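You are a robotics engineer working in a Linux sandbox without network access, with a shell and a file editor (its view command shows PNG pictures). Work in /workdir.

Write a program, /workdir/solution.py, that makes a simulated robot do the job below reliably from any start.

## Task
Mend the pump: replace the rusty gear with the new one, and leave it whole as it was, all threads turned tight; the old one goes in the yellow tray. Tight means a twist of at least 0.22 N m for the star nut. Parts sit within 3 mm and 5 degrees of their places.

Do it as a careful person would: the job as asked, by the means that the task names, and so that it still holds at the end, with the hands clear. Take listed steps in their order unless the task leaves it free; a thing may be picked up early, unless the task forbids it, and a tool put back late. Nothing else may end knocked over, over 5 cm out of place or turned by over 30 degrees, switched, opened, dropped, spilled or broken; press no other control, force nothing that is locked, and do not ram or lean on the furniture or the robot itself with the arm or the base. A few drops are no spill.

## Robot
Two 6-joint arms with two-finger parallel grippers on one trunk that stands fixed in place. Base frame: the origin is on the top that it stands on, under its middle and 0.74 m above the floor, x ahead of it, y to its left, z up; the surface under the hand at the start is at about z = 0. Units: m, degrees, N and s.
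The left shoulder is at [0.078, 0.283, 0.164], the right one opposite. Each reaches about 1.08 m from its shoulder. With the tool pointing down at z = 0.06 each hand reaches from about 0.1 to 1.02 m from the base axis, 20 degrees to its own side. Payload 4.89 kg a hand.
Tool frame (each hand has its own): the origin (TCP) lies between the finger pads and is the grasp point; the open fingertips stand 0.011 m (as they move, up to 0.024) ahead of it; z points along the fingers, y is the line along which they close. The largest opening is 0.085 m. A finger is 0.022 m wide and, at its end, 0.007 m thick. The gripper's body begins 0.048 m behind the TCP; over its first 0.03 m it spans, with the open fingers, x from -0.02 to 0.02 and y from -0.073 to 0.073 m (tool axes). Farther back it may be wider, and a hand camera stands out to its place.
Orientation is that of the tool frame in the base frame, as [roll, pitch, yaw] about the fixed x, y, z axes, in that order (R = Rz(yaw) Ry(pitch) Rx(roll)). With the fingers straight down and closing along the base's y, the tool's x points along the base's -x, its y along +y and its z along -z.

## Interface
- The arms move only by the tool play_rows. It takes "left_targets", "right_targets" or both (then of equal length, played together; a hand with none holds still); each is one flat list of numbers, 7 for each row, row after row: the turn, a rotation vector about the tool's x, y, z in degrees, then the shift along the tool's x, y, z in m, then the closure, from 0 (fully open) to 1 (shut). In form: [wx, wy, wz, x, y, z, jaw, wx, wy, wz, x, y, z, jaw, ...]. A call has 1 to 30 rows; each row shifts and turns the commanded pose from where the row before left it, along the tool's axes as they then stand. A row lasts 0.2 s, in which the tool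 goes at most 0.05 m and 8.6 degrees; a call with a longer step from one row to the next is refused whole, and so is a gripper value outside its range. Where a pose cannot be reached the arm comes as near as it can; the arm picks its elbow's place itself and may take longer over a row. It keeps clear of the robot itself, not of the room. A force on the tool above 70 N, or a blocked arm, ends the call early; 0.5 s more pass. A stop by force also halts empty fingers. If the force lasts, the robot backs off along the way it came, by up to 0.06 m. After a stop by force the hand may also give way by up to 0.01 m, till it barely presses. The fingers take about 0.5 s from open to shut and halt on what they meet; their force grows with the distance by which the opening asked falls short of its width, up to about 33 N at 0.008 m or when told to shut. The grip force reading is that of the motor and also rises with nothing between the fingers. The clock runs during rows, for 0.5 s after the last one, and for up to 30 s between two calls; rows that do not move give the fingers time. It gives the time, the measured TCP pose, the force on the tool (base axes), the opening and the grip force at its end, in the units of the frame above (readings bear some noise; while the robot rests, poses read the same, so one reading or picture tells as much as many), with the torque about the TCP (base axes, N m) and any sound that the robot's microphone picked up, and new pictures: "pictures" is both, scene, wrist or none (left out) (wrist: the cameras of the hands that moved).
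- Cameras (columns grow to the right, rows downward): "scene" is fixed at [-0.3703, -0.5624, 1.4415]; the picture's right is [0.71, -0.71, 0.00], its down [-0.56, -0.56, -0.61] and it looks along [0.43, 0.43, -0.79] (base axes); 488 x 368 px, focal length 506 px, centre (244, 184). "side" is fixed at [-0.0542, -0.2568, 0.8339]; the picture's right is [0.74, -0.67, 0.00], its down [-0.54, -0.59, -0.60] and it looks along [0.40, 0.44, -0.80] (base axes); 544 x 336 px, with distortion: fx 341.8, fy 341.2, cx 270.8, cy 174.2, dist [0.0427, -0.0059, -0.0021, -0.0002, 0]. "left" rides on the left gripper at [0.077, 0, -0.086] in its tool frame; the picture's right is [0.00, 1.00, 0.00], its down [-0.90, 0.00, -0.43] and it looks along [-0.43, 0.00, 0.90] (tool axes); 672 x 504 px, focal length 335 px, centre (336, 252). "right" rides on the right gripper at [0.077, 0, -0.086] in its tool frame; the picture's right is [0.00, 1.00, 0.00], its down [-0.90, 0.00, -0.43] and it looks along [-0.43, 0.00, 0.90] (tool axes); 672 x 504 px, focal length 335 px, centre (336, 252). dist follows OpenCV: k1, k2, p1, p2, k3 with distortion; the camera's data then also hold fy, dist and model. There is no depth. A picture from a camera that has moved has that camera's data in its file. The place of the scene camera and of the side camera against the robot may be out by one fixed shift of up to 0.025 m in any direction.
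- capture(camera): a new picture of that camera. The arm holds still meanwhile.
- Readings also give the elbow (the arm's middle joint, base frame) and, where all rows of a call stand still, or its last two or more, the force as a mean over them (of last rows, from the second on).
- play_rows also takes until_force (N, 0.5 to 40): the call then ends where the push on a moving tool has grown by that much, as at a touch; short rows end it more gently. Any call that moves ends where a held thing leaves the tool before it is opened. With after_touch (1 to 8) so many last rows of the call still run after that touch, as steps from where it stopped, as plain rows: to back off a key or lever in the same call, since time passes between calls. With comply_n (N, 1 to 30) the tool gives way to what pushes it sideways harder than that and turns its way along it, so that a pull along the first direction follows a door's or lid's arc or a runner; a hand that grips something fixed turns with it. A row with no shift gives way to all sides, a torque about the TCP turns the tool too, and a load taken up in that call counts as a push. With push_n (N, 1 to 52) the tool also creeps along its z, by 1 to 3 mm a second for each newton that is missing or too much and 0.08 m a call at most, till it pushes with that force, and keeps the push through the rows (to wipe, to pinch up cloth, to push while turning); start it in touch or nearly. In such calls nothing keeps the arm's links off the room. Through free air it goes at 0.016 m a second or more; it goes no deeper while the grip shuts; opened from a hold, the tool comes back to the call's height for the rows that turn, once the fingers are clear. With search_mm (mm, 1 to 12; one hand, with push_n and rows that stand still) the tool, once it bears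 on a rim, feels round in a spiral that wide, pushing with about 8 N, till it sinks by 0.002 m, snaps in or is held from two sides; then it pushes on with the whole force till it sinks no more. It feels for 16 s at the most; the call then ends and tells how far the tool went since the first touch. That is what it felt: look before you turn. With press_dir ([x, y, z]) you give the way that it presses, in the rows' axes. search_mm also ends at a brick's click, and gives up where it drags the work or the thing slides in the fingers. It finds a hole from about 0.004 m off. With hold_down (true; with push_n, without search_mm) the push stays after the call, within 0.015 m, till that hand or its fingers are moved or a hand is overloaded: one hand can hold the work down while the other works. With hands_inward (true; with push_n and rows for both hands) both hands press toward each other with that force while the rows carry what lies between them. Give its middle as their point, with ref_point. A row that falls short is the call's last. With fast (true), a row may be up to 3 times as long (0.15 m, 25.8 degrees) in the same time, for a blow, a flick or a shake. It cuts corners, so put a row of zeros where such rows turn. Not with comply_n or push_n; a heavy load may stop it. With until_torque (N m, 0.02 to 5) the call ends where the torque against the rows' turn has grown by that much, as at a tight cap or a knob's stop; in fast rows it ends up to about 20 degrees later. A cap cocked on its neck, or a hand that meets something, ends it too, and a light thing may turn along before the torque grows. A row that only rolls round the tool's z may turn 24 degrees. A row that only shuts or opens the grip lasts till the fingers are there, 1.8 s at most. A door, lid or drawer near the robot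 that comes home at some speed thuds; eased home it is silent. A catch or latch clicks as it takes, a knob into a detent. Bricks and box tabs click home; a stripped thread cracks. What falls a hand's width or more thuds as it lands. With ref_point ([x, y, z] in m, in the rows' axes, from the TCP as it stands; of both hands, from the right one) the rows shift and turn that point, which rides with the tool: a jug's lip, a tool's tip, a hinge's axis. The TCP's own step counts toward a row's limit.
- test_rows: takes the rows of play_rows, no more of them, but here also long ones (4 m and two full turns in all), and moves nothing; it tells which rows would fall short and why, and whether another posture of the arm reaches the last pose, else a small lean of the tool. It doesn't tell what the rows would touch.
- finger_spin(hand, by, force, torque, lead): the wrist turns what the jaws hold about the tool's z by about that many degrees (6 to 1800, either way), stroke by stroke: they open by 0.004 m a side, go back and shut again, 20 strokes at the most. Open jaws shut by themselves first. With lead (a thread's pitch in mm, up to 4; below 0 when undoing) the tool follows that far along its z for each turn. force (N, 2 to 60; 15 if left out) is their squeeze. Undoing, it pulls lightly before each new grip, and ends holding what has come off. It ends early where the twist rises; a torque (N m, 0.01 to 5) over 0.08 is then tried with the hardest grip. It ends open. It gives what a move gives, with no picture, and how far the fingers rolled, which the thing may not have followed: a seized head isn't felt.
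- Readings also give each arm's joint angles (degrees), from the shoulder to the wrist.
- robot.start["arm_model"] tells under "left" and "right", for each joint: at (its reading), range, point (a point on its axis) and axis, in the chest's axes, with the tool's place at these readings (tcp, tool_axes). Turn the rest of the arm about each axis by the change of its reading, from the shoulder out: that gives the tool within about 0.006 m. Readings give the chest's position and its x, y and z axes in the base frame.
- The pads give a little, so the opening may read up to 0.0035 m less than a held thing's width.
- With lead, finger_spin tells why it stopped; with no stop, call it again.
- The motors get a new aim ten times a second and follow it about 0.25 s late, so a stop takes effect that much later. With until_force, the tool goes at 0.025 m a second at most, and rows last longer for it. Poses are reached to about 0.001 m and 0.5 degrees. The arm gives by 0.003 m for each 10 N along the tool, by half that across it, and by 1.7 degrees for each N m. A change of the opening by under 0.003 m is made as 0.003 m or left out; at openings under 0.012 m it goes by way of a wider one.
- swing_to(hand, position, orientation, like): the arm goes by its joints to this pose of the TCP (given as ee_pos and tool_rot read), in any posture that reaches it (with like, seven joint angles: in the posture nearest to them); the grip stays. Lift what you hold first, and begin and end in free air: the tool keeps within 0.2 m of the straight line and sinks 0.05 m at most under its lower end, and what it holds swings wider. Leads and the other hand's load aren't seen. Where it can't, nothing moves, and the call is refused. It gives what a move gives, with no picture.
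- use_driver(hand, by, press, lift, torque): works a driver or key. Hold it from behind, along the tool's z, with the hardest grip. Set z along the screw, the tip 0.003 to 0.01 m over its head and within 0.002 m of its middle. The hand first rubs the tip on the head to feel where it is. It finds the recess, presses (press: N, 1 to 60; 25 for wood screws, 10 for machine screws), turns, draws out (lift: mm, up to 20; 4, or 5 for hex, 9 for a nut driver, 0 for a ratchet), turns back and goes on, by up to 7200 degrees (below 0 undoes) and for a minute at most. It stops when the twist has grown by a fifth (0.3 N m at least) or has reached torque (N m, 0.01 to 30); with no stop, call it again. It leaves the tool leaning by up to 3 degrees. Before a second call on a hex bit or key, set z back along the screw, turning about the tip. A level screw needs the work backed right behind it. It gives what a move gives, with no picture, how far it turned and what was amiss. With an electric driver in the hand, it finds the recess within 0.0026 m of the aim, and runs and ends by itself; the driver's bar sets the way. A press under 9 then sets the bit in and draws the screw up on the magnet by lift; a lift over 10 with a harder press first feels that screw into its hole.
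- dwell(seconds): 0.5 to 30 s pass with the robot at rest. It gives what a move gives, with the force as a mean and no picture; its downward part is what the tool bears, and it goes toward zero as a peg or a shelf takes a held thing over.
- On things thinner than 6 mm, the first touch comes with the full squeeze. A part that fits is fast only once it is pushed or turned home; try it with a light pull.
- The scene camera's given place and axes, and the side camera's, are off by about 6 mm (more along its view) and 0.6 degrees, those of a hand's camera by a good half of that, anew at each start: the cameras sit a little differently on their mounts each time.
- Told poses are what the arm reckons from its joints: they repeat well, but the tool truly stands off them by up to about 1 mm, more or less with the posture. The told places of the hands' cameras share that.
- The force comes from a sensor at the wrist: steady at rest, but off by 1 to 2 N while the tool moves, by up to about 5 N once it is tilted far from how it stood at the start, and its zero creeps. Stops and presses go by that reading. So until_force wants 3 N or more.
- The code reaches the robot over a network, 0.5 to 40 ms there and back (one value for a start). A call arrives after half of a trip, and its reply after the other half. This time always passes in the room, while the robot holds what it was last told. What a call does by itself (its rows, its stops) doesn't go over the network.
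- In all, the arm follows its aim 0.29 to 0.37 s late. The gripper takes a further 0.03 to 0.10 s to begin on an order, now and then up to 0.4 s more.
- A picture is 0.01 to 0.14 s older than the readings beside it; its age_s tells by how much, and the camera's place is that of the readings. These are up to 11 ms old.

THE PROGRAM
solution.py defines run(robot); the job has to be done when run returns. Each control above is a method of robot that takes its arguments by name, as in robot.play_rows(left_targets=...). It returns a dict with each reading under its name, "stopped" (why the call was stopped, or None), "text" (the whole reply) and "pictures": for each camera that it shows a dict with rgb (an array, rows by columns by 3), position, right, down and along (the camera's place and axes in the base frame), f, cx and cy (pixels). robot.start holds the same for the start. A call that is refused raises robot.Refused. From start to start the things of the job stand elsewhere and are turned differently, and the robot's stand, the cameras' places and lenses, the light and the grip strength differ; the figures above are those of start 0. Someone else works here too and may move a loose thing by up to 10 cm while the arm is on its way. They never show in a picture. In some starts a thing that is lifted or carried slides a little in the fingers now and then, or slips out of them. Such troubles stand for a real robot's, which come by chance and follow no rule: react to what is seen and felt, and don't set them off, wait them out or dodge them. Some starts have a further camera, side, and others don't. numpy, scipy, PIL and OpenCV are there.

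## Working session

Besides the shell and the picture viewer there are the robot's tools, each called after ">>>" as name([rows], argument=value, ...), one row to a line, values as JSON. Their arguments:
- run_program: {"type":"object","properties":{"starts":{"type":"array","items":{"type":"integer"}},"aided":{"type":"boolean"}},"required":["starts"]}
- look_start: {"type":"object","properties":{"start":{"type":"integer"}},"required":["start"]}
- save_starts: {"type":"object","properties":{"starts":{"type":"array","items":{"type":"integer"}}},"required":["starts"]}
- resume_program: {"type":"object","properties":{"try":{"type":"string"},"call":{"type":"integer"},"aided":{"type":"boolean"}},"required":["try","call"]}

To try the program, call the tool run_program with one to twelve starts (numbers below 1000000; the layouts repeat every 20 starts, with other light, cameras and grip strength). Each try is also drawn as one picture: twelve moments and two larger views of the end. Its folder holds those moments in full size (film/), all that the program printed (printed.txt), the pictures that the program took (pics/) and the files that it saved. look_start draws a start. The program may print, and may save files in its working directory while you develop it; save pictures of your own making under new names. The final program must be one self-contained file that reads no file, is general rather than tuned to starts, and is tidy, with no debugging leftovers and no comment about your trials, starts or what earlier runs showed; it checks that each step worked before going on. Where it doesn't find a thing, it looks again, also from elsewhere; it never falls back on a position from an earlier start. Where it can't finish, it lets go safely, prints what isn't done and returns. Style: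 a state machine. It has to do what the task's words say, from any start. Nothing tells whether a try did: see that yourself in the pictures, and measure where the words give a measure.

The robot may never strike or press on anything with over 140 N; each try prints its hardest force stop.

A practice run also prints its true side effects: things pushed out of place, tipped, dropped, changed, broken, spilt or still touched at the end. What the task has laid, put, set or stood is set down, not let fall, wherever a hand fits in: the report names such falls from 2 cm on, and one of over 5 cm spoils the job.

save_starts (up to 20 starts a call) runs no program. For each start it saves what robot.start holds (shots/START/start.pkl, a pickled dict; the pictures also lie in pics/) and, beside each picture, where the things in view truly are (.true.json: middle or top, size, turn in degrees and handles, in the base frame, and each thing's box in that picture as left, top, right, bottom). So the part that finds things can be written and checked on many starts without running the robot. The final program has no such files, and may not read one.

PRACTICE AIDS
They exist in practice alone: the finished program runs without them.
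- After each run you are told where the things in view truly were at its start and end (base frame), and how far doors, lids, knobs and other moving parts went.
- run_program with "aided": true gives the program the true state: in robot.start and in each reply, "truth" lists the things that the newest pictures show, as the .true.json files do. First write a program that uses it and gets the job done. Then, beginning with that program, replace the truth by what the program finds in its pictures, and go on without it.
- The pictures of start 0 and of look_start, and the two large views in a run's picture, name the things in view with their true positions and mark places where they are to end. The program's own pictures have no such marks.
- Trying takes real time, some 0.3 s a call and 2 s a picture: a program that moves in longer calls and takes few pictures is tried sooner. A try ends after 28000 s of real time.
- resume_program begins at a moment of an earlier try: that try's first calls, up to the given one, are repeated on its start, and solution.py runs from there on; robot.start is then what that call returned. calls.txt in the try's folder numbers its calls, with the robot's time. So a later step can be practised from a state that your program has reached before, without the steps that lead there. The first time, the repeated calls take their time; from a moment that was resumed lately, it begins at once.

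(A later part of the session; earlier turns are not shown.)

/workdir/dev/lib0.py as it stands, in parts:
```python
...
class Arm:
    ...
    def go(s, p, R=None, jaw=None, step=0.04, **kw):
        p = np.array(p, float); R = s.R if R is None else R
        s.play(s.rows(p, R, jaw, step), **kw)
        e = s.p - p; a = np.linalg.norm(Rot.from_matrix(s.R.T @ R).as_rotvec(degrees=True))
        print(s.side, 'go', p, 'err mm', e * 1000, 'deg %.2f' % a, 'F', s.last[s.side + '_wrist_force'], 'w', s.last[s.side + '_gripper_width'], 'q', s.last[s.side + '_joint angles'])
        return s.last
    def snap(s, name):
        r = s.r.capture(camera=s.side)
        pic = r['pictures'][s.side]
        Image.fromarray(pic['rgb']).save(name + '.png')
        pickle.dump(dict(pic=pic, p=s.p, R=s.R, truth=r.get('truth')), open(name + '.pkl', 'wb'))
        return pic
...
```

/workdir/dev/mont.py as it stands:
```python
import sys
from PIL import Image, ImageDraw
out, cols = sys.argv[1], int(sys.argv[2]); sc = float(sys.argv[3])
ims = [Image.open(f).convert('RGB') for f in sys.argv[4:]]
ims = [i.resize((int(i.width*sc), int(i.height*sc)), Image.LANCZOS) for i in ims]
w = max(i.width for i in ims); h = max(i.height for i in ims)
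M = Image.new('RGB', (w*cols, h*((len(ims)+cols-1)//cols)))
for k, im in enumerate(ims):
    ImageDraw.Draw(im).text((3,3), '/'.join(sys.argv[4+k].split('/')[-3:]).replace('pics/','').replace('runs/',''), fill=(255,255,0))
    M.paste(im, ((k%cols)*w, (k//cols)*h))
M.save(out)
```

>>> run_program(starts=[0], aided=true)

```text
start 0: the program ran to its end; ended at 100 s after 49 calls; force stops 0; side effects: none; picture: runs/003_start0/film.png
truly, at the start (base frame, m): drive gear middle [0.245, 0.118, 0.063], turned -90.0 degrees; new gear middle [0.128, 0.132, 0.02], turned -24.0 degrees; bearing plate middle [0.245, 0.1, 0.055], turned -90.0 degrees; pump cover middle [0.245, 0.1, 0.069], turned -90.0 degrees; star nut middle [0.245, 0.151, 0.089], turned -90.0 degrees; star nut middle [0.245, 0.049, 0.089], turned -90.0 degrees; repair tool box lid middle [0.589, -0.33, 0.167], turned to -0.0 degrees (shut 0.0, open 105.0); leaflet middle [0.499, 0.195, 0.133], turned -95.0 degrees; repair tool box middle [0.59, -0.33, 0.062], turned -90.0 degrees; worn parts tray middle [0.272, -0.151, 0.013], turned 163.0 degrees
truly, at the end (base frame, m): drive gear middle [0.245, 0.118, 0.063], turned -90.0 degrees; new gear middle [0.128, 0.132, 0.02], turned -24.0 degrees; bearing plate middle [0.245, 0.1, 0.055], turned -90.0 degrees; pump cover middle [0.245, 0.1, 0.069], turned -90.0 degrees; star nut middle [0.245, 0.151, 0.089], turned -90.0 degrees; star nut middle [0.245, 0.049, 0.09], turned -90.0 degrees; worn parts tray middle [0.272, -0.151, 0.013], turned 163.0 degrees; leaflet middle [0.499, 0.195, 0.133], turned -95.0 degrees
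truly, parts that move: repair tool box lid turns from 0 (shut) to 105 (open) degrees: -0 at the start, -0 to -0 on the way, -0 at the end
91, 0.589]
right joints allow a turn about the tool's z of: [210.0, -140.0]
chest position: [0.0, 0.0, 0.164]
chest axes: [[1.0, 0.0, 0.0], [0.0, 1.0, 0.0], [0.0, 0.0, 1.0]]
right go [ 0.14 -0.07  0.16] err mm [ 0.1  0.2 -0.5] deg 0.14 F [0.3, -0.3, -0.2] w 0.0561 q [55.2, -16.5, 0.0, 132.2, 115.9, 90.0, -34.8]
right go [0.245 0.049 0.16 ] err mm [ 0.6 -0.4  0.2] deg 0.10 F [0.3, -0.4, -0.3] w 0.0561 q [53.0, 5.5, 0.0, 112.6, 118.0, 90.1, -37.0]
right go [0.245 0.049 0.106] err mm [-0.6  0.1  0.4] deg 0.14 F [0.5, -0.3, 0.3] w 0.0561 q [53.1, 9.7, 0.0, 117.1, 126.9, 90.0, -36.9]
right go [0.245 0.049 0.106] err mm [0.  0.7 0.3] deg 0.14 F [0.3, -0.3, 0.0] w 0.0561 q [53.1, 9.8, 0.0, 117.0, 126.9, 90.0, -36.9]
clock: 99.2
left_ee_pos: [0.4494, 0.3363, 0.3639]
left_tool_rot: [179.9, 0.1, 179.9]
left_wrist_force: [0.0, 0.4, 0.3]
left_mean force: [0.05, 0.26, 0.24]
left_moment: [-0.05, -0.01, 0.0]
left_gripper_width: 0.0853
left_grasp_force: 0.0
left_joint angles: [-7.5, -15.8, 0.0, 101.0, 85.3, 90.1, -7.6]
left_elbow: [-0.0541, 0.3982, 0.5729]
right_ee_pos: [0.2449, 0.0486, 0.1076]
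right_tool_rot: [179.6, 0.1, -90.3]
right_wrist_force: [0.4, 0.5, -0.9]
right_mean force: [0.35, 0.41, -0.67]
right_moment: [-0.05, 0.06, -0.01]
right_gripper_width: 0.0521
right_grasp_force: 0.1
right_joint angles: [52.8, 9.6, 0.0, 116.9, 126.3, 89.6, -36.9]
right_elbow: [0.097, -0.36, 0.583]
chest position: [0.0, 0.0, 0.164]
chest axes: [[1.0, 0.0, 0.0], [0.0, 1.0, 0.0], [0.0, 0.0, 1.0]]
fingers rolled: -360.0
strokes: 4 {'stopped': None, 'clock': 99.2, 'left_ee_pos': [0.4494, 0.3363, 0.3639], 'left_tool_rot': [179.9, 0.1, 179.9], 'left_wrist_force': [0.0, 0.4, 0.3], 'left_mean force': [0.05, 0.26, 0.24], 'left_moment': [-0.05, -0.01, 0.0], 'left_gripper_width': 0.0853, 'left_grasp_force': 0.0, 'left_joint angles': [-7.5, -15.8, 0.0, 101.0, 85.3, 90.1, -7.6], 'left_elbow': [-0.0541, 0.3982, 0.5729], 'right_ee_pos': [0.2449, 0.0486, 0.1076], 'right_tool_rot': [179.6, 0.1, -90.3], 'right_wrist_force': [0.4, 0.5, -0.9], 'right_mean force': [0.35, 0.41, -0.67], 'right_moment': [-0.05, 0.06, -0.01], 'right_gripper_width': 0.0521, 'right_grasp_force': 0.1, 'right_joint angles': [52.8, 9.6, 0.0, 116.9, 126.3, 89.6, -36.9], 'right_elbow': [0.097, -0.36, 0.583], 'chest position': [0.0, 0.0, 0.164], 'chest axes': [[1.0, 0.0, 0.0], [0.0, 1.0, 0.0], [0.0, 0.0, 1.0]], 'fingers rolled': -360.0, 'strokes': 4, 'pictures': {}}
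[([0.245, 0.151, 0.089], -90.0, 0), ([0.245, 0.049, 0.09], -90.0, 0)]
```

```bash
cd /workdir; R=runs/003_start0; head -62 $R/printed.txt | cut -c1-170; tail -8 $R/calls.txt; python3 dev/mont.py v/m.png 3 0.9 $R/b0.png $R/b1.png $R/b2.png
```

```text
right go [ 0.5587 -0.0508  0.4   ] err mm [ 0.2  0.3 -0.2] deg 0.00 F [0.1, -0.3, -0.3] w 0.0853 q [24.1, 16.4, 0.0, 63.3, 79.7, 90.0, 24.0]
right go [ 0.245 -0.03   0.35 ] err mm [-0.4 -0.4 -0.4] deg 0.14 F [0.3, -0.2, -0.2] w 0.0853 q [46.5, -11.0, 0.0, 99.5, 88.3, 90.0, -43.5]
right go [ 0.14 -0.07  0.2 ] err mm [0.2 0.1 0.7] deg 0.10 F [0.3, -0.3, -0.1] w 0.0853 q [55.2, -19.0, 0.0, 127.3, 108.1, 90.1, -34.8]
right go [ 0.14 -0.07  0.06] err mm [-0.1  0.1 -0.3] deg 0.10 F [0.2, 0.2, 0.3] w 0.0853 q [55.3, -4.7, 0.0, 141.5, 136.8, 90.1, -34.7]
right go [ 0.14 -0.07  0.06] err mm [ 0.2  0.4 -0.8] deg 0.10 F [0.2, 0.0, -0.1] w 0.0853 q [55.3, -4.6, 0.0, 141.6, 137.1, 90.1, -34.7]
right go [ 0.14 -0.07  0.06] err mm [0.2 0.4 0.1] deg 0.10 F [0.2, -0.4, -0.4] w 0.0853 q [55.3, -4.8, 0.0, 141.5, 136.8, 90.1, -34.7]
right go [ 0.14 -0.07  0.06] err mm [ 0.4 -0.7  0.2] deg 0.45 F [0.3, 0.2, -0.2] w 0.0853 q [54.8, -5.1, 0.0, 141.8, 136.9, 89.6, -35.2]
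[ 0.1404 -0.0706  0.0602] [179.8, 0.4, -90.0]
[ 0.1404 -0.0706  0.0602] [179.8, 0.4, -90.0]
small [ 0.1404 -0.0706  0.0602] [179.8, 0.4, -90.0]
small [ 0.1404 -0.0706  0.0602] [179.8, 0.4, -90.0]
small [ 0.1404 -0.0706  0.0602] [179.8, 0.4, -90.0]
small [ 0.1404 -0.0706  0.0602] [179.8, 0.4, -90.0]
small [ 0.1403 -0.0718  0.0602] [179.8, 0.4, -90.0]
small [ 0.1402 -0.0716  0.0601] [179.8, 0.4, -90.0]
right go [ 0.14  -0.07   0.035] err mm [ 0.2 -0.7  0.5] deg 0.20 F [0.4, 0.0, -0.2] w 0.0853 q [55.2, -0.7, 0.0, 143.2, 142.4, 90.1, -34.8]
  stopped: stopped in row 15 (right hand): the force on the tool changed by as much as was asked; the commanded pose now lies on the row's line, as far along as the tool 
touch jaw 0 [ 0.1403 -0.0703  0.0105] 0.0853 [0.2, -0.2, 0.6]
   rest 0 [ 0.1402 -0.0703  0.0106] 0.0853 [-0.2, -0.2, 0.5]
right go [ 0.14  -0.07   0.035] err mm [-0.7  0.1  0. ] deg 0.10 F [0.1, 0.4, -0.2] w 0.0853 q [55.3, -0.5, 0.0, 143.3, 142.6, 90.1, -34.6]
right go [ 0.14  -0.07   0.035] err mm [ 0.7 -0.1  0.1] deg 0.10 F [0.2, -0.1, 0.1] w 0.0601 q [55.1, -0.6, 0.0, 143.2, 142.5, 90.1, -34.9]
  stopped: stopped in row 11 (right hand): the force on the tool changed by as much as was asked; the commanded pose now lies on the row's line, as far along as the tool 
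touch jaw 0.3 [ 0.1411 -0.0696  0.0186] 0.0601 [0.6, 0.4, 0.6]
   rest 0.3 [ 0.1411 -0.0696  0.0186] 0.0601 [0.5, 0.4, 0.4]
right go [ 0.14  -0.07   0.035] err mm [-0.7 -0.3 -0.3] deg 0.10 F [0.2, -0.4, -0.7] w 0.0601 q [55.3, -0.6, 0.0, 143.3, 142.6, 90.1, -34.7]
right go [ 0.14  -0.07   0.035] err mm [-0.1  0.3  0.1] deg 0.10 F [0.1, -0.3, -0.4] w 0.038 q [55.3, -0.5, 0.0, 143.2, 142.6, 90.1, -34.7]
  stopped: stopped in row 9 (right hand): the force on the tool changed by as much as was asked; the commanded pose now lies on the row's line, as far along as the tool g
touch jaw 0.55 [ 0.1401 -0.0697  0.0225] 0.038 [0.2, -0.3, 0.8]
   rest 0.55 [ 0.1401 -0.0697  0.0225] 0.038 [-0.1, -0.4, 0.5]
right go [ 0.14  -0.07   0.035] err mm [-0.2  0.2  0.1] deg 0.60 F [0.6, -0.5, -0.7] w 0.038 q [55.0, -0.8, 0.0, 143.7, 143.4, 89.6, -35.0]
right go [ 0.14  -0.07   0.035] err mm [ 0.7 -0.4  0.2] deg 0.10 F [0.4, -0.1, 0.4] w 0.0172 q [55.1, -0.6, 0.0, 143.3, 142.6, 90.1, -34.9]
  stopped: stopped in row 8 (right hand): the force on the tool changed by as much as was asked; the commanded pose now lies on the row's line, as far along as the tool g
touch jaw 0.8 [ 0.1403 -0.0707  0.024 ] 0.0172 [-0.4, -0.2, 0.2]
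   rest 0.8 [ 0.1404 -0.0706  0.024 ] 0.0172 [-0.2, -0.3, -0.2]
right go [ 0.14  -0.07   0.035] err mm [-0.3 -0.2 -0.6] deg 0.10 F [0.7, 0.2, -0.2] w 0.0172 q [55.3, -0.5, 0.0, 143.3, 142.7, 90.0, -34.7]
right go [ 0.14  -0.07   0.035] err mm [0.4 0.5 0.4] deg 0.10 F [0.2, 0.3, -0.4] w 0.0 q [55.2, -0.6, 0.0, 143.1, 142.4, 90.0, -34.7]
  stopped: stopped in row 8 (right hand): the force on the tool changed by as much as was asked; the commanded pose now lies on the row's line, as far along as the tool g
touch jaw 1.0 [ 0.1402 -0.0697  0.0239] 0.0 [0.2, 0.0, 0.1]
   rest 1.0 [ 0.1402 -0.0698  0.0239] 0.0 [0.3, 0.2, 0.0]
right go [ 0.14  -0.07   0.035] err mm [-0.2 -0.2  0. ] deg 0.10 F [0.1, -0.6, -0.6] w 0.0 q [55.3, -0.6, 0.0, 143.3, 142.7, 90.0, -34.7]
clock: 54.6
left_ee_pos: [0.4494, 0.3363, 0.3639]
left_tool_rot: [179.9, 0.0, 179.9]
left_wrist_force: [-0.2, 0.2, 0.3]
left_moment: [-0.03, -0.02, 0.0]
left_gripper_width: 0.0853
left_grasp_force: 0.1
left_joint angles: [-7.5, -15.8, 0.0, 101.0, 85.3, 90.1, -7.6]
left_elbow: [-0.0541, 0.3982, 0.5729]
right_ee_pos: [0.1398, -0.0702, 0.035]
right_tool_rot: [-180.0, -0.1, -90.0]
right_wrist_force: [0.1, -0.6, -0.6]
right_moment: [0.11, 0.01, -0.03]
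right_gripper_width: 0.0
right_grasp_force: 24.3
right_joint angles: [55.3, -0.6, 0.0, 143.3, 142.7, 90.0, -34.7]
right_elbow: [0.0519, -0.4191, 0.589]
right joints allow a turn about the tool's z of: [210.0, -140.0]
chest position: [0.0, 0.0, 0.164]
chest axes: [[1.0, 0.0, 0.0], [0.0, 1.0, 0.0], [0.0, 0.0, 1.0]]
right go [ 0.14 -0.07  0.16] err mm [ 0.1  0.2 -0.5] deg 0.14 F [0.3, -0.3, -0.2] w 0.0561 q [55.2, -16.5, 0.0, 132.2, 115.9, 90.0, -34.8]
right go [0.245 0.049 0.16 ] err mm [ 0.6 -0.4  0.2] deg 0.10 F [0.3, -0.4, -0.3] w 0.0561 q [53.0, 5.5, 0.0, 112.6, 118.0, 90.1, -37.0]
42 57.6 s play_rows
43 57.6 s capture
44 59.0 s play_rows
45 59.9 s play_rows
46 59.9 s capture
47 99.2 s finger_spin
48 99.3 s capture
49 99.6 s capture
```

View /workdir/v/m.png

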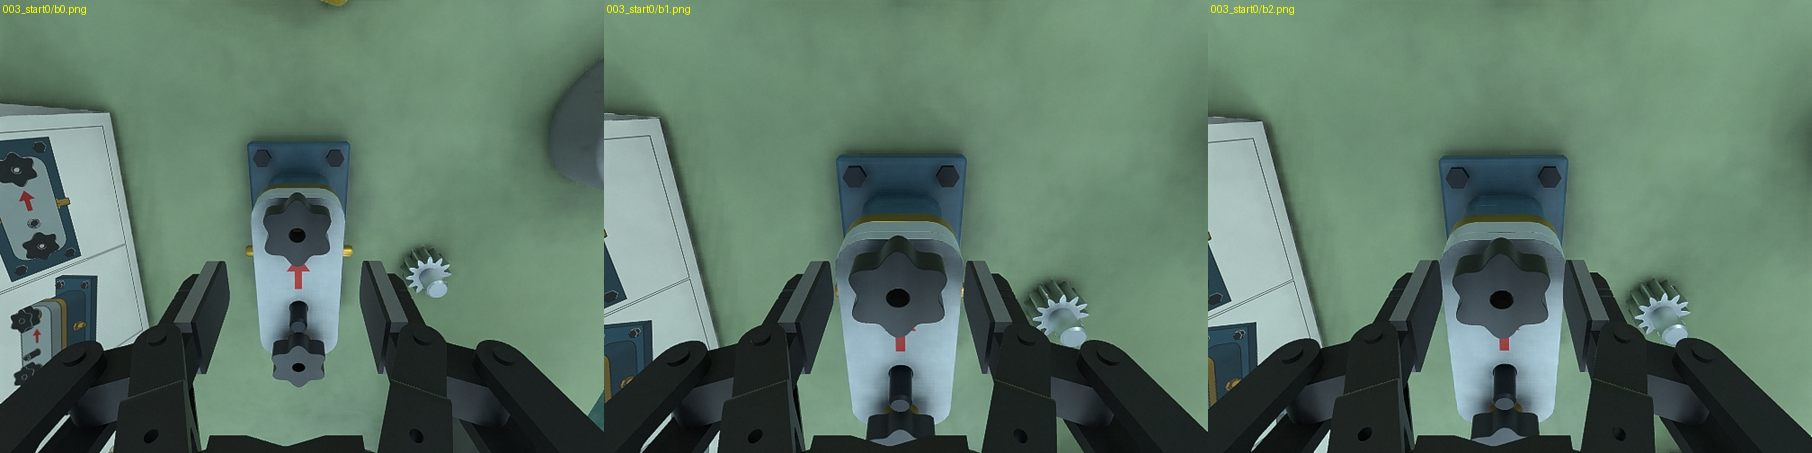

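```bash
cd /workdir; grep -m1 "stopped in row" runs/003_start0/printed.txt; cat dev/lib0.py > solution.py; cat >> solution.py <<'EOF'
import time
def T(r, name):
    return [(t.get('centre'), t.get('yaw'), t.get('tilt')) for t in r['truth'] if t['name']==name]
def run(robot):
    a = Arm(robot, 'right')
    for k in range(8):
        t=time.time()
        r = robot.finger_spin(hand='right', by=-360, lead=-1.5, force=30); a.last=r
        print(time.time()-t, r['stopped'], {k:v for k,v in r.items() if k not in('text','truth') and not k.startswith(('left','chest','right_j','right_el'))})
        a.snap('c%d'%k); print(T(robot.capture(camera='right'),'star nut'))
        if r['right_grasp_force']>3: break
    a.jaw=1
    a.go(a.p+[0,0,0.04]); a.snap('d0')
EOF
```

```text
  stopped: stopped in row 15 (right hand): the force on the tool changed by as much as was asked; the commanded pose now lies on the row's line, as far along as the tool got
```

>>> resume_program(try="003_start0", call=47, aided=true)

```text
start 0: the program ran to its end; ended at 313 s after 20 calls; force stops 0; side effects: op nut2 is still touched; picture: runs/004_start0/film.png
truly, at the start (base frame, m): drive gear middle [0.245, 0.118, 0.063], turned -90.0 degrees; new gear middle [0.128, 0.132, 0.02], turned -24.0 degrees; bearing plate middle [0.245, 0.1, 0.055], turned -90.0 degrees; pump cover middle [0.245, 0.1, 0.069], turned -90.0 degrees; star nut middle [0.245, 0.151, 0.089], turned -90.0 degrees; star nut middle [0.245, 0.049, 0.089], turned -90.0 degrees; repair tool box lid middle [0.589, -0.33, 0.167], turned to -0.0 degrees (shut 0.0, open 105.0); leaflet middle [0.499, 0.195, 0.133], turned -95.0 degrees; repair tool box middle [0.59, -0.33, 0.062], turned -90.0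 degrees; worn parts tray middle [0.272, -0.151, 0.013], turned 163.0 degrees
truly, at the end (base frame, m): drive gear middle [0.245, 0.118, 0.063], turned -90.0 degrees; new gear middle [0.128, 0.132, 0.02], turned -24.0 degrees; bearing plate middle [0.245, 0.1, 0.055], turned -90.0 degrees; pump cover middle [0.245, 0.1, 0.069], turned -90.0 degrees; star nut middle [0.245, 0.151, 0.089], turned -90.0 degrees; star nut middle [0.245, 0.049, 0.142], turned 29.0 degrees; yellow tray top [0.272, -0.151, 0.004], turned 163.0 degrees; worn parts tray middle [0.272, -0.151, 0.013], turned 163.0 degrees; leaflet middle [0.499, 0.195, 0.133], turned -95.0 degrees
truly, parts that move: repair tool box lid turns from 0 (shut) to 105 (open) degrees: -0 at the start, -0 to -0 on the way, -0 at the end
led': -360.0, 'strokes': 4, 'pictures': {}}
[([0.245, 0.151, 0.089], -90.0, 0), ([0.245, 0.049, 0.092], -90.0, 0)]
31.582390785217285 None {'stopped': None, 'clock': 177.8, 'right_ee_pos': [0.2452, 0.0488, 0.1107], 'right_tool_rot': [178.9, -1.2, -90.9], 'right_wrist_force': [0.4, -0.2, -0.2], 'right_mean force': [0.13, -0.19, -0.48], 'right_moment': [0.04, 0.06, -0.02], 'right_gripper_width': 0.0521, 'right_grasp_force': 0.1, 'fingers rolled': -360.0, 'strokes': 4, 'pictures': {}}
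[([0.245, 0.151, 0.089], -90.0, 0), ([0.245, 0.049, 0.093], -90.0, 0)]
29.52293872833252 None {'stopped': None, 'clock': 220.3, 'right_ee_pos': [0.2451, 0.0488, 0.1127], 'right_tool_rot': [179.9, -1.5, -90.6], 'right_wrist_force': [0.0, 0.0, 0.0], 'right_mean force': [0.02, -0.1, -0.34], 'right_moment': [0.03, 0.0, -0.01], 'right_gripper_width': 0.0525, 'right_grasp_force': 0.0, 'fingers rolled': -360.0, 'strokes': 4, 'pictures': {}}
[([0.245, 0.151, 0.089], -90.0, 0), ([0.245, 0.049, 0.094], -91.0, 0)]
32.46126961708069 None {'stopped': None, 'clock': 262.1, 'right_ee_pos': [0.2447, 0.0491, 0.1143], 'right_tool_rot': [-179.5, -1.3, -90.6], 'right_wrist_force': [0.4, -0.1, -0.7], 'right_mean force': [0.29, 0.16, -0.68], 'right_moment': [0.02, 0.05, -0.01], 'right_gripper_width': 0.0525, 'right_grasp_force': 0.1, 'fingers rolled': -360.0, 'strokes': 4, 'pictures': {}}
[([0.245, 0.151, 0.089], -90.0, 0), ([0.245, 0.049, 0.095], -91.0, 0)]
44.48616886138916 None {'stopped': None, 'clock': 303.3, 'right_ee_pos': [0.2445, 0.0492, 0.1162], 'right_tool_rot': [-179.3, -1.0, -90.6], 'right_wrist_force': [0.5, 0.1, 0.0], 'right_mean force': [0.34, -0.17, 0.03], 'right_moment': [0.0, 0.07, 0.0], 'right_gripper_width': 0.0525, 'right_grasp_force': 0.1, 'fingers rolled': -360.0, 'strokes': 4, 'pictures': {}}
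[([0.245, 0.151, 0.089], -90.0, 0), ([0.245, 0.049, 0.097], -91.0, 0)]
9.704850196838379 it has come off its thread and is still held {'stopped': 'it has come off its thread and is still held', 'clock': 312.0, 'right_ee_pos': [0.2447, 0.0493, 0.1215], 'right_tool_rot': [178.6, -0.3, 29.3], 'right_wrist_force': [-0.5, -0.3, -0.4], 'right_moment': [0.05, -0.08, -0.02], 'right_gripper_width': 0.0357, 'right_grasp_force': 32.4, 'fingers rolled': -120.0, 'strokes': 2, 'pictures': {}}
[([0.245, 0.151, 0.089], -90.0, 0), ([0.245, 0.049, 0.102], 29.0, 2)]
right go [0.2447 0.0493 0.1615] err mm [-0.1 -0.1  0.7] deg 0.00 F [-0.1, -0.3, -1.0] w 0.0357 q [53.8, 5.7, 0.0, 112.1, 117.4, 91.4, -155.5]
```

```bash
cd /workdir; python3 -c "
import pickle,numpy as np
from scipy.spatial.transform import Rotation as Rot
np.set_printoptions(precision=4,suppress=True)
for i in range(20):
    if i==15: continue
    s=pickle.load(open(f'shots/{i}/start.pkl','rb'))
    p=s['pictures']['right']; R=Rot.from_euler('xyz',s['right_tool_rot'],degrees=True).as_matrix()
    print(i,p['rgb'].shape,p['f'],p['cx'],p['cy'],p.get('dist'),R.T@(p['position']-s['right_ee_pos']),R.T@p['along'],s['right_tool_rot'],s['arm_model']['right']['point'][0],s['right_joint angles'][-1], s['right_gripper_width'])
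"
python3 dev/mont.py v/m.png 5 0.55 $(for i in 0 1 2 3 4 5 6 7 8 9 10 11 12 13 14 16 17 18 19; do echo shots/$i/pics/000_right.png; done) runs/004_start0/d0.png
cat > dev/lib1.py <<'EOF'
import numpy as np, math, pickle, time
from scipy.spatial.transform import Rotation as Rot
from PIL import Image
np.set_printoptions(precision=4, suppress=True, linewidth=160)

def rpy(a): return Rot.from_euler('xyz', a, degrees=True).as_matrix()
def down(yaw, tilt=0.0):
    return Rot.from_euler('z', yaw, degrees=True).as_matrix() @ rpy([180, 0, 180]) @ Rot.from_euler('y', tilt, degrees=True).as_matrix()
def J(w): return 1 - w / 0.086
def tip(w): return float(np.interp(w, [0, 0.017, 0.038, 0.06, 0.0853], [0.0239, 0.024, 0.0225, 0.0186, 0.0105]))
def T(r, name): return [(t.get('centre'), t.get('yaw'), t.get('tilt')) for t in r['truth'] if t['name']==name]

class Arm:
    def __init__(s, robot, side):
        s.r, s.side = robot, side
        s.last = robot.start
        s.jaw = 0.0
        s.sync()
    def sync(s): s.cp, s.cR = s.p, s.R
    @property
    def p(s): return np.array(s.last[s.side + '_ee_pos'], float)
    @property
    def R(s): return rpy(s.last[s.side + '_tool_rot'])
    @property
    def F(s): return np.array(s.last.get(s.side + '_mean force', s.last[s.side + '_wrist_force']), float)
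    @property
    def M(s): return np.array(s.last[s.side + '_moment'], float)
    @property
    def w(s): return s.last[s.side + '_gripper_width']
    def rows(s, p, R, jaw=None, step=0.045, turn=8.0):
        p0, R0 = s.cp, s.cR
        jaw = s.jaw if jaw is None else jaw
        w = Rot.from_matrix(R0.T @ R).as_rotvec(degrees=True)
        n = max(1, math.ceil(np.linalg.norm(p - p0) / step), math.ceil(np.linalg.norm(w) / turn))
        out = []; Rk = R0
        for k in range(n):
            out.append([*(w / n), *(Rk.T @ (p - p0) / n), jaw])
            Rk = Rk @ Rot.from_rotvec(w / n, degrees=True).as_matrix()
        return out
    def play(s, rows, **kw):
        for i in range(0, len(rows), 30):
            s.last = s.r.play_rows(**{s.side + '_targets': [float(v) for r in rows[i:i + 30] for v in r]}, **kw)
            for r in rows[i:i+30]:
                s.cp = s.cp + s.cR @ np.array(r[3:6]); s.cR = s.cR @ Rot.from_rotvec(r[:3], degrees=True).as_matrix()
            if s.last['stopped']:
                print('  stopped:', s.last['stopped'][:150]); s.sync(); break
        s.jaw = rows[-1][6]
        return s.last
    def show(s, tag=''):
        print(tag, 'p', s.p, 'e', (s.p-s.cp)*1000, 'r', Rot.from_matrix(s.R @ s.cR.T).as_rotvec(degrees=True).round(1), 'F', s.F, 'M', s.M, 'w', s.w, s.last[s.side+'_grasp_force'], 't', s.last['clock'])
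    def go(s, p, R=None, jaw=None, step=0.045, **kw):
        p = np.array(p, float); R = s.cR if R is None else R
        s.play(s.rows(p, R, jaw, step), **kw)
        s.show('go')
        return s.last
    def grip(s, jaw):
        s.play([[0,0,0,0,0,0,jaw]]); s.show('grip')
    def snap(s, name):
        r = s.r.capture(camera=s.side)
        pic = r['pictures'][s.side]
        Image.fromarray(pic['rgb']).save(name + '.png')
        pickle.dump(dict(pic=pic, p=s.p, R=s.R, w=s.w, truth=r.get('truth')), open(name + '.pkl', 'wb'))
        return r
    def view(s, target, dist, yaw, tilt):
        R = down(yaw, tilt)
        along = R @ np.array([-0.43, 0, 0.903])
        cam = np.array(target) - dist * along
        return cam - R @ np.array([0.077, 0, -0.086]), R
EOF
cat dev/lib1.py > solution.py; cat >> solution.py <<'EOF'
def roll(deg, dz, jaw):
    n = math.ceil(abs(deg)/24)
    return [[0,0,deg/n,0,0,dz/n,jaw]]*n
def still(n, jaw): return [[0,0,0,0,0,0,jaw]]*n
def unscrew(a, xy, z0, yaw0, stroke, n, rise=True):
    o = J(0.05)
    a.go([*xy, z0+0.04], down(yaw0), jaw=o); a.go([*xy, z0])
    for k in range(n):
        t=time.time()
        lead = 0.00125*stroke/360
        rows = [] if k==0 else still(1,o)+roll(stroke, 0.0015+(0 if rise else lead), o)+still(1,o)
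        a.play(rows+still(1,1)+roll(-stroke, -lead-0.0015, 1)+still(2,1))
        a.show('stroke %d %.1fs'%(k,time.time()-t))
        if a.F[2]>-2.2: break
def put(a, xy, z, yaw):
    a.go([*a.cp[:2], 0.16]); a.go([*xy, 0.16], down(yaw)); a.go([*xy, z+0.006])
    a.play([[0,0,0,0,0,0.002,1]]*10, until_force=4); a.show('down')
    a.grip(J(min(a.w+0.016,0.086))); a.go([*xy, 0.16])
def run(robot):
    a = Arm(robot, 'right')
    a.go([a.p[0], a.p[1], 0.40])
    a.go([0.245,-0.03,0.35], down(90))
    a.go([0.245,0.049,0.2], down(90))
    unscrew(a, [0.245,0.049], 0.088+tip(0.036), -30, 180, 16)
    a.go(a.cp+[0,0,0.03]); a.snap('n0')
    put(a, [0.14,-0.06], 0.033, 90); a.snap('n1')
    a.go([0.245,0.049,0.2], down(90)); a.snap('s0')
    a.go([0.245,0.151,0.2], down(90))
    unscrew(a, [0.245,0.151], 0.0968+tip(0.036), -30, 180, 16, rise=False)
    a.go(a.cp+[0,0,0.03]); a.snap('n2')
    put(a, [0.14,-0.13], 0.033, 90); a.snap('n3')
    a.go([0.245,0.1,0.2], down(90), jaw=0)
    a.go(*a.view([0.245,0.1,0.078], 0.17, 90, 25.5)); a.snap('c0')
    a.go([0.245,0.1,0.15], down(90), jaw=0); a.snap('c1')
    a.go([0.245,0.1,0.062+tip(0.058)]); a.snap('c2'); a.grip(1); a.snap('c3')
    a.go(a.cp+[0,0,0.045], step=0.008); a.snap('c4')
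    put(a, [0.165,0.02], 0.021, 90); a.snap('c5')
    a.go([0.245,0.1,0.2], down(90), jaw=0)
    a.go(*a.view([0.245,0.1,0.06], 0.17, 90, 25.5)); a.snap('p0')
    a.go([0.245,0.1,0.15], down(90), jaw=0); a.snap('p1')
    a.go([0.245,0.1,0.0512+tip(0.058)]); a.snap('p2'); a.grip(1); a.snap('p3')
    a.go(a.cp+[0,0,0.055], step=0.008); a.snap('p4')
    put(a, [0.34,0.03], 0.021, 90); a.snap('p5')
    a.go([0.245,0.1,0.2], down(90), jaw=0)
    a.go(*a.view([0.245,0.1,0.05], 0.17, 90, 25.5)); a.snap('g0')
    a.go([0.245,0.082,0.15], down(90), jaw=J(0.04)); a.snap('g1')
    a.go([0.245,0.082,0.053+tip(0.016)]); a.snap('g2'); a.grip(1); a.snap('g3')
    a.go(a.cp+[0,0,0.055], step=0.008); a.snap('g4')
    put(a, [0.272,-0.151], 0.051, 90); a.snap('g5')
    a.go([0.245,0.1,0.2], down(90), jaw=0)
    a.go(*a.view([0.245,0.1,0.05], 0.15, 90, 25.5)); a.snap('e0')
    a.go([0.245,0.082,0.12], down(90), jaw=0); a.snap('e1')
    a.go([0.245,0.082,0.16], down(0), jaw=0); a.snap('e2')
    a.go(*a.view([0.245,0.1,0.06], 0.19, 0, -25)); a.snap('e3')
    a.go(*a.view([0.245,0.0,0.0], 0.45, 90, 25.5)); a.snap('e4')
EOF
```

```text
0 (504, 672, 3) 335.3 336.0 252.0 None [ 0.0776 -0.0003 -0.0863] [-0.4295  0.0002  0.9031] [180.0, 0.0, 180.0] [0.06, -0.42, 0.0] 24.0 0.0853
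1 (504, 672, 3) 335.3 336.0 252.0 None [ 0.077  -0.0007 -0.0864] [-0.4301 -0.      0.9027] [180.0, 0.0, -180.0] [0.06, -0.42, 0.0] 37.5 0.0853
2 (504, 672, 3) 335.3 336.0 252.0 None [ 0.0762 -0.0006 -0.0862] [-0.4298 -0.0003  0.903 ] [180.0, 0.1, 180.0] [0.06, -0.42, 0.0] 27.2 0.085
3 (504, 672, 3) 335.3 336.0 252.0 None [ 0.0757 -0.     -0.0864] [-0.4297 -0.0001  0.903 ] [-180.0, 0.0, 180.0] [0.06, -0.42, 0.0] 0.5 0.0851
4 (504, 672, 3) 335.3 336.0 252.0 None [ 0.0766 -0.0007 -0.0863] [-0.4307  0.0011  0.9026] [-180.0, 0.0, -180.0] [0.06, -0.42, 0.0] 19.0 0.0853
5 (504, 672, 3) 335.3 336.0 252.0 None [ 0.077   0.0007 -0.086 ] [-0.4293 -0.0013  0.9031] [-180.0, 0.0, 180.0] [0.06, -0.42, 0.0] 32.3 0.0852
6 (504, 672, 3) 335.3 336.0 252.0 None [ 0.076   0.0004 -0.0866] [-0.4301 -0.0005  0.9027] [180.0, 0.0, -180.0] [0.06, -0.42, 0.0] 15.5 0.0852
7 (504, 672, 3) 335.3 336.0 252.0 None [ 0.0772  0.0001 -0.0862] [-0.4307 -0.0006  0.9025] [179.9, 0.1, 180.0] [0.06, -0.42, 0.0] 20.7 0.0853
8 (504, 672, 3) 335.3 336.0 252.0 None [ 0.0767  0.0011 -0.0862] [-0.4301  0.0009  0.9028] [180.0, 0.0, 179.9] [0.06, -0.42, 0.0] 22.7 0.0851
9 (504, 672, 3) 335.3 336.0 252.0 None [ 0.0762  0.     -0.0864] [-0.4303  0.0012  0.9026] [180.0, 0.0, -180.0] [0.06, -0.42, 0.0] 33.5 0.0851
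10 (504, 672, 3) 335.3 336.0 252.0 None [ 0.076  -0.0003 -0.0863] [-0.4315 -0.0004  0.9021] [-179.9, 0.0, -180.0] [0.06, -0.42, 0.0] 7.4 0.0853
11 (504, 672, 3) 335.3 336.0 252.0 None [ 0.0767  0.0006 -0.0862] [-0.431   0.0005  0.9023] [180.0, 0.0, -180.0] [0.06, -0.42, 0.0] 42.1 0.0852
12 (504, 672, 3) 335.3 336.0 252.0 None [ 0.0757 -0.     -0.0866] [-0.4296  0.0008  0.903 ] [-180.0, 0.0, -180.0] [0.06, -0.42, 0.0] 32.5 0.0852
13 (504, 672, 3) 335.3 336.0 252.0 None [ 0.0769 -0.0005 -0.0863] [-0.4322  0.0011  0.9018] [179.9, 0.0, -180.0] [0.06, -0.42, 0.0] 18.6 0.0852
14 (504, 672, 3) 335.3 336.0 252.0 None [ 0.0773 -0.0008 -0.0865] [-0.4303  0.0002  0.9027] [-180.0, 0.0, -179.9] [0.06, -0.42, 0.0] 22.3 0.0853
16 (504, 672, 3) 335.3 336.0 252.0 None [ 0.0764  0.0006 -0.0864] [-0.4314  0.0003  0.9021] [180.0, 0.0, -180.0] [0.06, -0.42, 0.0] 40.1 0.0852
17 (504, 672, 3) 335.3 336.0 252.0 None [ 0.0765  0.0008 -0.0866] [-0.4305  0.0002  0.9026] [180.0, 0.0, 180.0] [0.06, -0.42, 0.0] 41.5 0.0851
18 (504, 672, 3) 335.3 336.0 252.0 None [ 0.0761 -0.0001 -0.0864] [-0.4307  0.0002  0.9025] [179.9, 0.2, -179.9] [0.06, -0.42, 0.0] 18.4 0.0853
19 (504, 672, 3) 335.3 336.0 252.0 None [ 0.077  -0.001  -0.0863] [-0.4313  0.0004  0.9022] [-180.0, 0.0, -180.0] [0.06, -0.42, 0.0] 22.2 0.0852
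```

View /workdir/v/m.png

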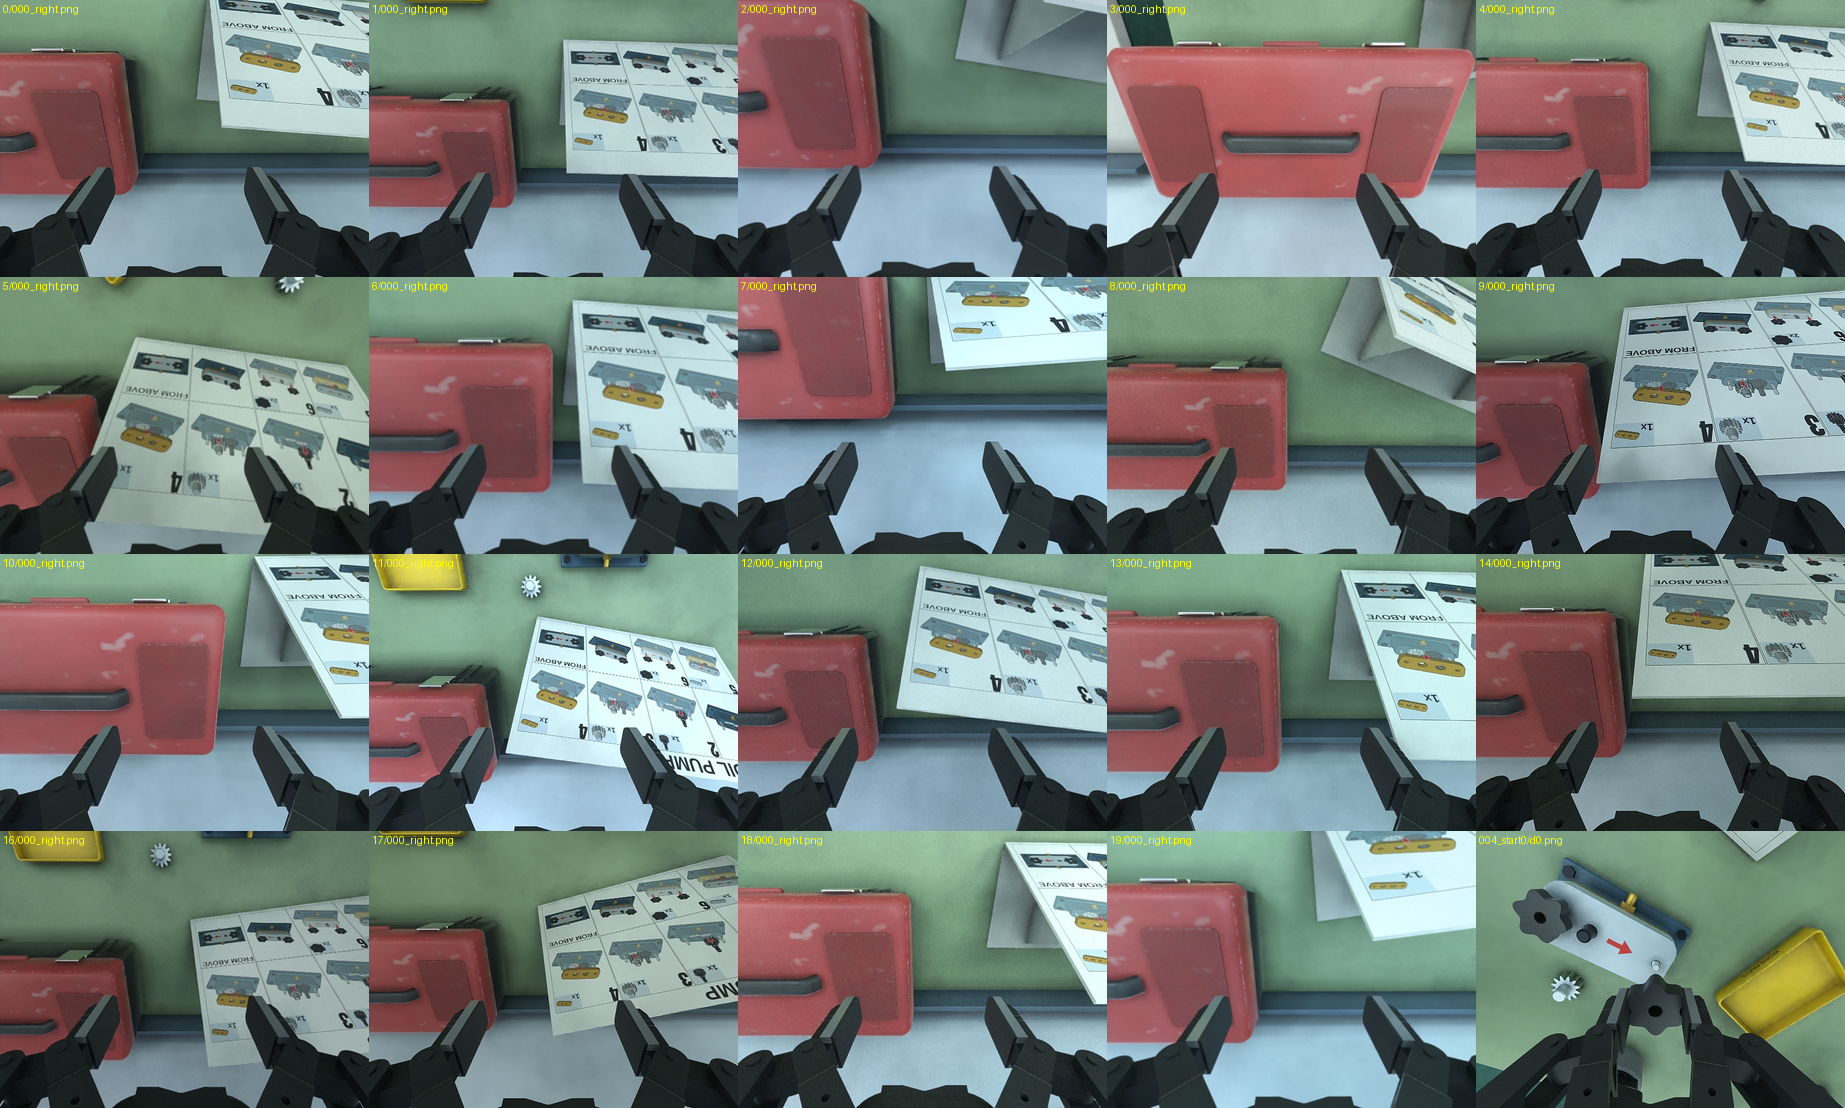

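```bash
cd /workdir; sed -i 's/, -30, 180, 16/, 30, 180, 16/' solution.py; python3 -c "
import pickle,numpy as np
from scipy.spatial.transform import Rotation as Rot
np.set_printoptions(precision=4,suppress=True)
for i in range(8):
    d=pickle.load(open(f'runs/002_start0/a{i}.pkl','rb')); p=d['pic']; R=d['R']
    print(R.T@(p['position']-d['p']),R.T@p['along'],R.T@p['right'])
"
```

```text
[ 0.0775 -0.0004 -0.086 ] [-0.4297  0.0008  0.903 ] [ 0.0002  1.     -0.0007]
[ 0.0775 -0.0005 -0.0867] [-0.4299  0.0004  0.9028] [ 0.0002  1.     -0.0005]
[ 0.0776 -0.0003 -0.0857] [-0.4304  0.0005  0.9027] [-0.001  1.    -0.001]
[ 0.0774 -0.0005 -0.0863] [-0.4305  0.0009  0.9026] [ 0.0004  1.     -0.0008]
[ 0.0769  0.001  -0.0868] [-0.4304 -0.0001  0.9027] [-0.0001  1.      0.0001]
[ 0.0773  0.0005 -0.0865] [-0.4313  0.0009  0.9022] [-0.0003  1.     -0.001 ]
[ 0.0772  0.0005 -0.0863] [-0.4309  0.0003  0.9025] [-0.0006  1.     -0.0005]
[ 0.0762  0.     -0.0861] [-0.4309  0.0007  0.9024] [ 0.0004  1.     -0.0007]
```

>>> run_program(starts=[0], aided=true)

```text
start 0: the program ran to its end; ended at 201 s after 109 calls; force stops 2, the hardest at 70 N; side effects: none; picture: runs/005_start0/film.png
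truly, at the start (base frame, m): drive gear middle [0.245, 0.118, 0.063], turned -90.0 degrees; new gear middle [0.128, 0.132, 0.02], turned -24.0 degrees; bearing plate middle [0.245, 0.1, 0.055], turned -90.0 degrees; pump cover middle [0.245, 0.1, 0.069], turned -90.0 degrees; star nut middle [0.245, 0.151, 0.089], turned -90.0 degrees; star nut middle [0.245, 0.049, 0.089], turned -90.0 degrees; repair tool box lid middle [0.589, -0.33, 0.167], turned to -0.0 degrees (shut 0.0, open 105.0); leaflet middle [0.499, 0.195, 0.133], turned -95.0 degrees; repair tool box middle [0.59, -0.33, 0.062], turned -90.0 degrees; worn parts tray middle [0.272, -0.151, 0.013], turned 163.0 degrees
truly, at the end (base frame, m): drive gear middle [0.245, 0.118, 0.063], turned -91.0 degrees; new gear middle [0.128, 0.132, 0.02], turned -24.0 degrees; bearing plate middle [0.245, 0.099, 0.055], turned -90.0 degrees; pump cover middle [0.245, 0.099, 0.069], turned -90.0 degrees; star nut middle [0.245, 0.151, 0.091], turned 88.0 degrees; star nut middle [0.14, -0.06, 0.011], turned -30.0 degrees; yellow tray top [0.272, -0.151, 0.004], turned 163.0 degrees; leaflet middle [0.499, 0.195, 0.133], turned -95.0 degrees; worn parts tray middle [0.272, -0.151, 0.013], turned 163.0 degrees
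truly, parts that move: repair tool box lid turns from 0 (shut) to 105 (open) degrees: -0 at the start, -0 to -0 on the way, -0 at the end
0.  -0.2 -0.1] M [ 0.04  0.   -0.01] w 0.0853 0.0 t 169.1
go p [0.2454 0.1326 0.1095] e [0.4    0.0161 0.2455] r [ 0.2 -0.1 -0.1] F [0.4 0.1 0.1] M [ 0.02  0.04 -0.04] w 0.0853 0.1 t 170.6
go p [0.2448 0.0818 0.1497] e [-0.2 -0.2 -0.3] r [ 0.2 -0.1 -0.2] F [ 0.2  0.1 -0.1] M [ 0.    0.05 -0.01] w 0.0399 0.1 t 172.5
  stopped: stopped in row 2 (right hand): the force on the tool passed its limit at 70 N (the readings are from after the stop); the commanded pose is now the me
go p [0.2452 0.0824 0.0998] e [0. 0. 0.] r [0. 0. 0.] F [-0.5 -0.6  2.9] M [ 0.04  0.02 -0.02] w 0.0433 0.1 t 174.1
grip p [0.2451 0.0824 0.1015] e [-0.1  0.   1.7] r [0. 0. 0.] F [-0.57 -0.92  5.8 ] M [ 0.05  0.06 -0.01] w 0.0 22.9 t 175.5
  stopped: stopped in row 3 (right hand): the held thing left the tool; the commanded pose is now the measured one
go p [0.2452 0.0823 0.1187] e [0. 0. 0.] r [0. 0. 0.] F [ 0.   0.8 -0.4] M [-0.1   0.   -0.01] w 0.0 25.4 t 176.8
go p [0.2454 0.0821 0.1601] e [ 0.2 -0.2  0.1] r [0. 0. 0.] F [ 0.  -0.3 -0.6] M [ 0.05  0.01 -0.02] w 0.0 25.5 t 178.1
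go p [ 0.2716 -0.1513  0.1597] e [-0.4 -0.3 -0.3] r [ 0.2  0.1 -0.1] F [-0.1 -0.7  0. ] M [ 0.12  0.   -0.01] w 0.0 25.8 t 179.9
go p [ 0.2715 -0.1519  0.0574] e [-0.5 -0.9  0.4] r [-0.1  0.1 -0.1] F [ 0.3 -0.3  0. ] M [0.06 0.05 0.  ] w 0.0 25.5 t 181.2
down p [ 0.272  -0.1514  0.037 ] e [ 0.  -0.4  0. ] r [ 0.   0.1 -0.1] F [ 0.2 -0.1 -0.4] M [0.04 0.03 0.01] w 0.0 25.3 t 183.9
grip p [ 0.272  -0.1514  0.037 ] e [ 0.  -0.4  0. ] r [ 0.   0.1 -0.1] F [ 0.31 -0.03 -0.37] M [0.01 0.07 0.  ] w 0.016 0.1 t 185.0
go p [ 0.2713 -0.1508  0.1594] e [-0.7  0.2 -0.6] r [-0.  -0.1 -0.2] F [ 0.  -0.3 -1. ] M [ 0.07 -0.01 -0.02] w 0.016 0.0 t 186.3
go p [0.2449 0.0997 0.2004] e [-0.1 -0.3  0.4] r [-0.3  0.  -0.1] F [ 0.1 -0.4  0.4] M [ 0.06  0.   -0.02] w 0.0848 0.0 t 188.6
go p [0.2448 0.1319 0.0896] e [-0.2    -0.6711  0.3485] r [-0.1 -0.   0.1] F [ 0.5 -0.2  0.1] M [ 0.04  0.06 -0.04] w 0.0848 0.0 t 190.0
go p [0.2441 0.0816 0.1202] e [-0.9 -0.4  0.2] r [ 0.  -0.2  0. ] F [ 0.3 -0.2  0. ] M [ 0.03  0.06 -0.01] w 0.0848 0.1 t 191.9
go p [0.245  0.0821 0.1596] e [ 0.   0.1 -0.4] r [0. 0. 0.] F [ 0.6 -0.4 -0.2] M [ 0.05  0.09 -0.01] w 0.0848 0.0 t 195.3
go p [0.2046 0.0993 0.1354] e [ 0.0231 -0.7    -0.1665] r [ 0.1 -0.  -0.1] F [-0.1 -0.7 -0.7] M [ 0.11 -0.05  0.01] w 0.0848 0.0 t 197.2
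go p [0.2448 0.0324 0.3392] e [-0.2    -0.363  -0.0977] r [ 0.  -0.  -0.2] F [0.3 0.1 0.1] M [ 0.02  0.04 -0.05] w 0.0848 0.0 t 201.1
```

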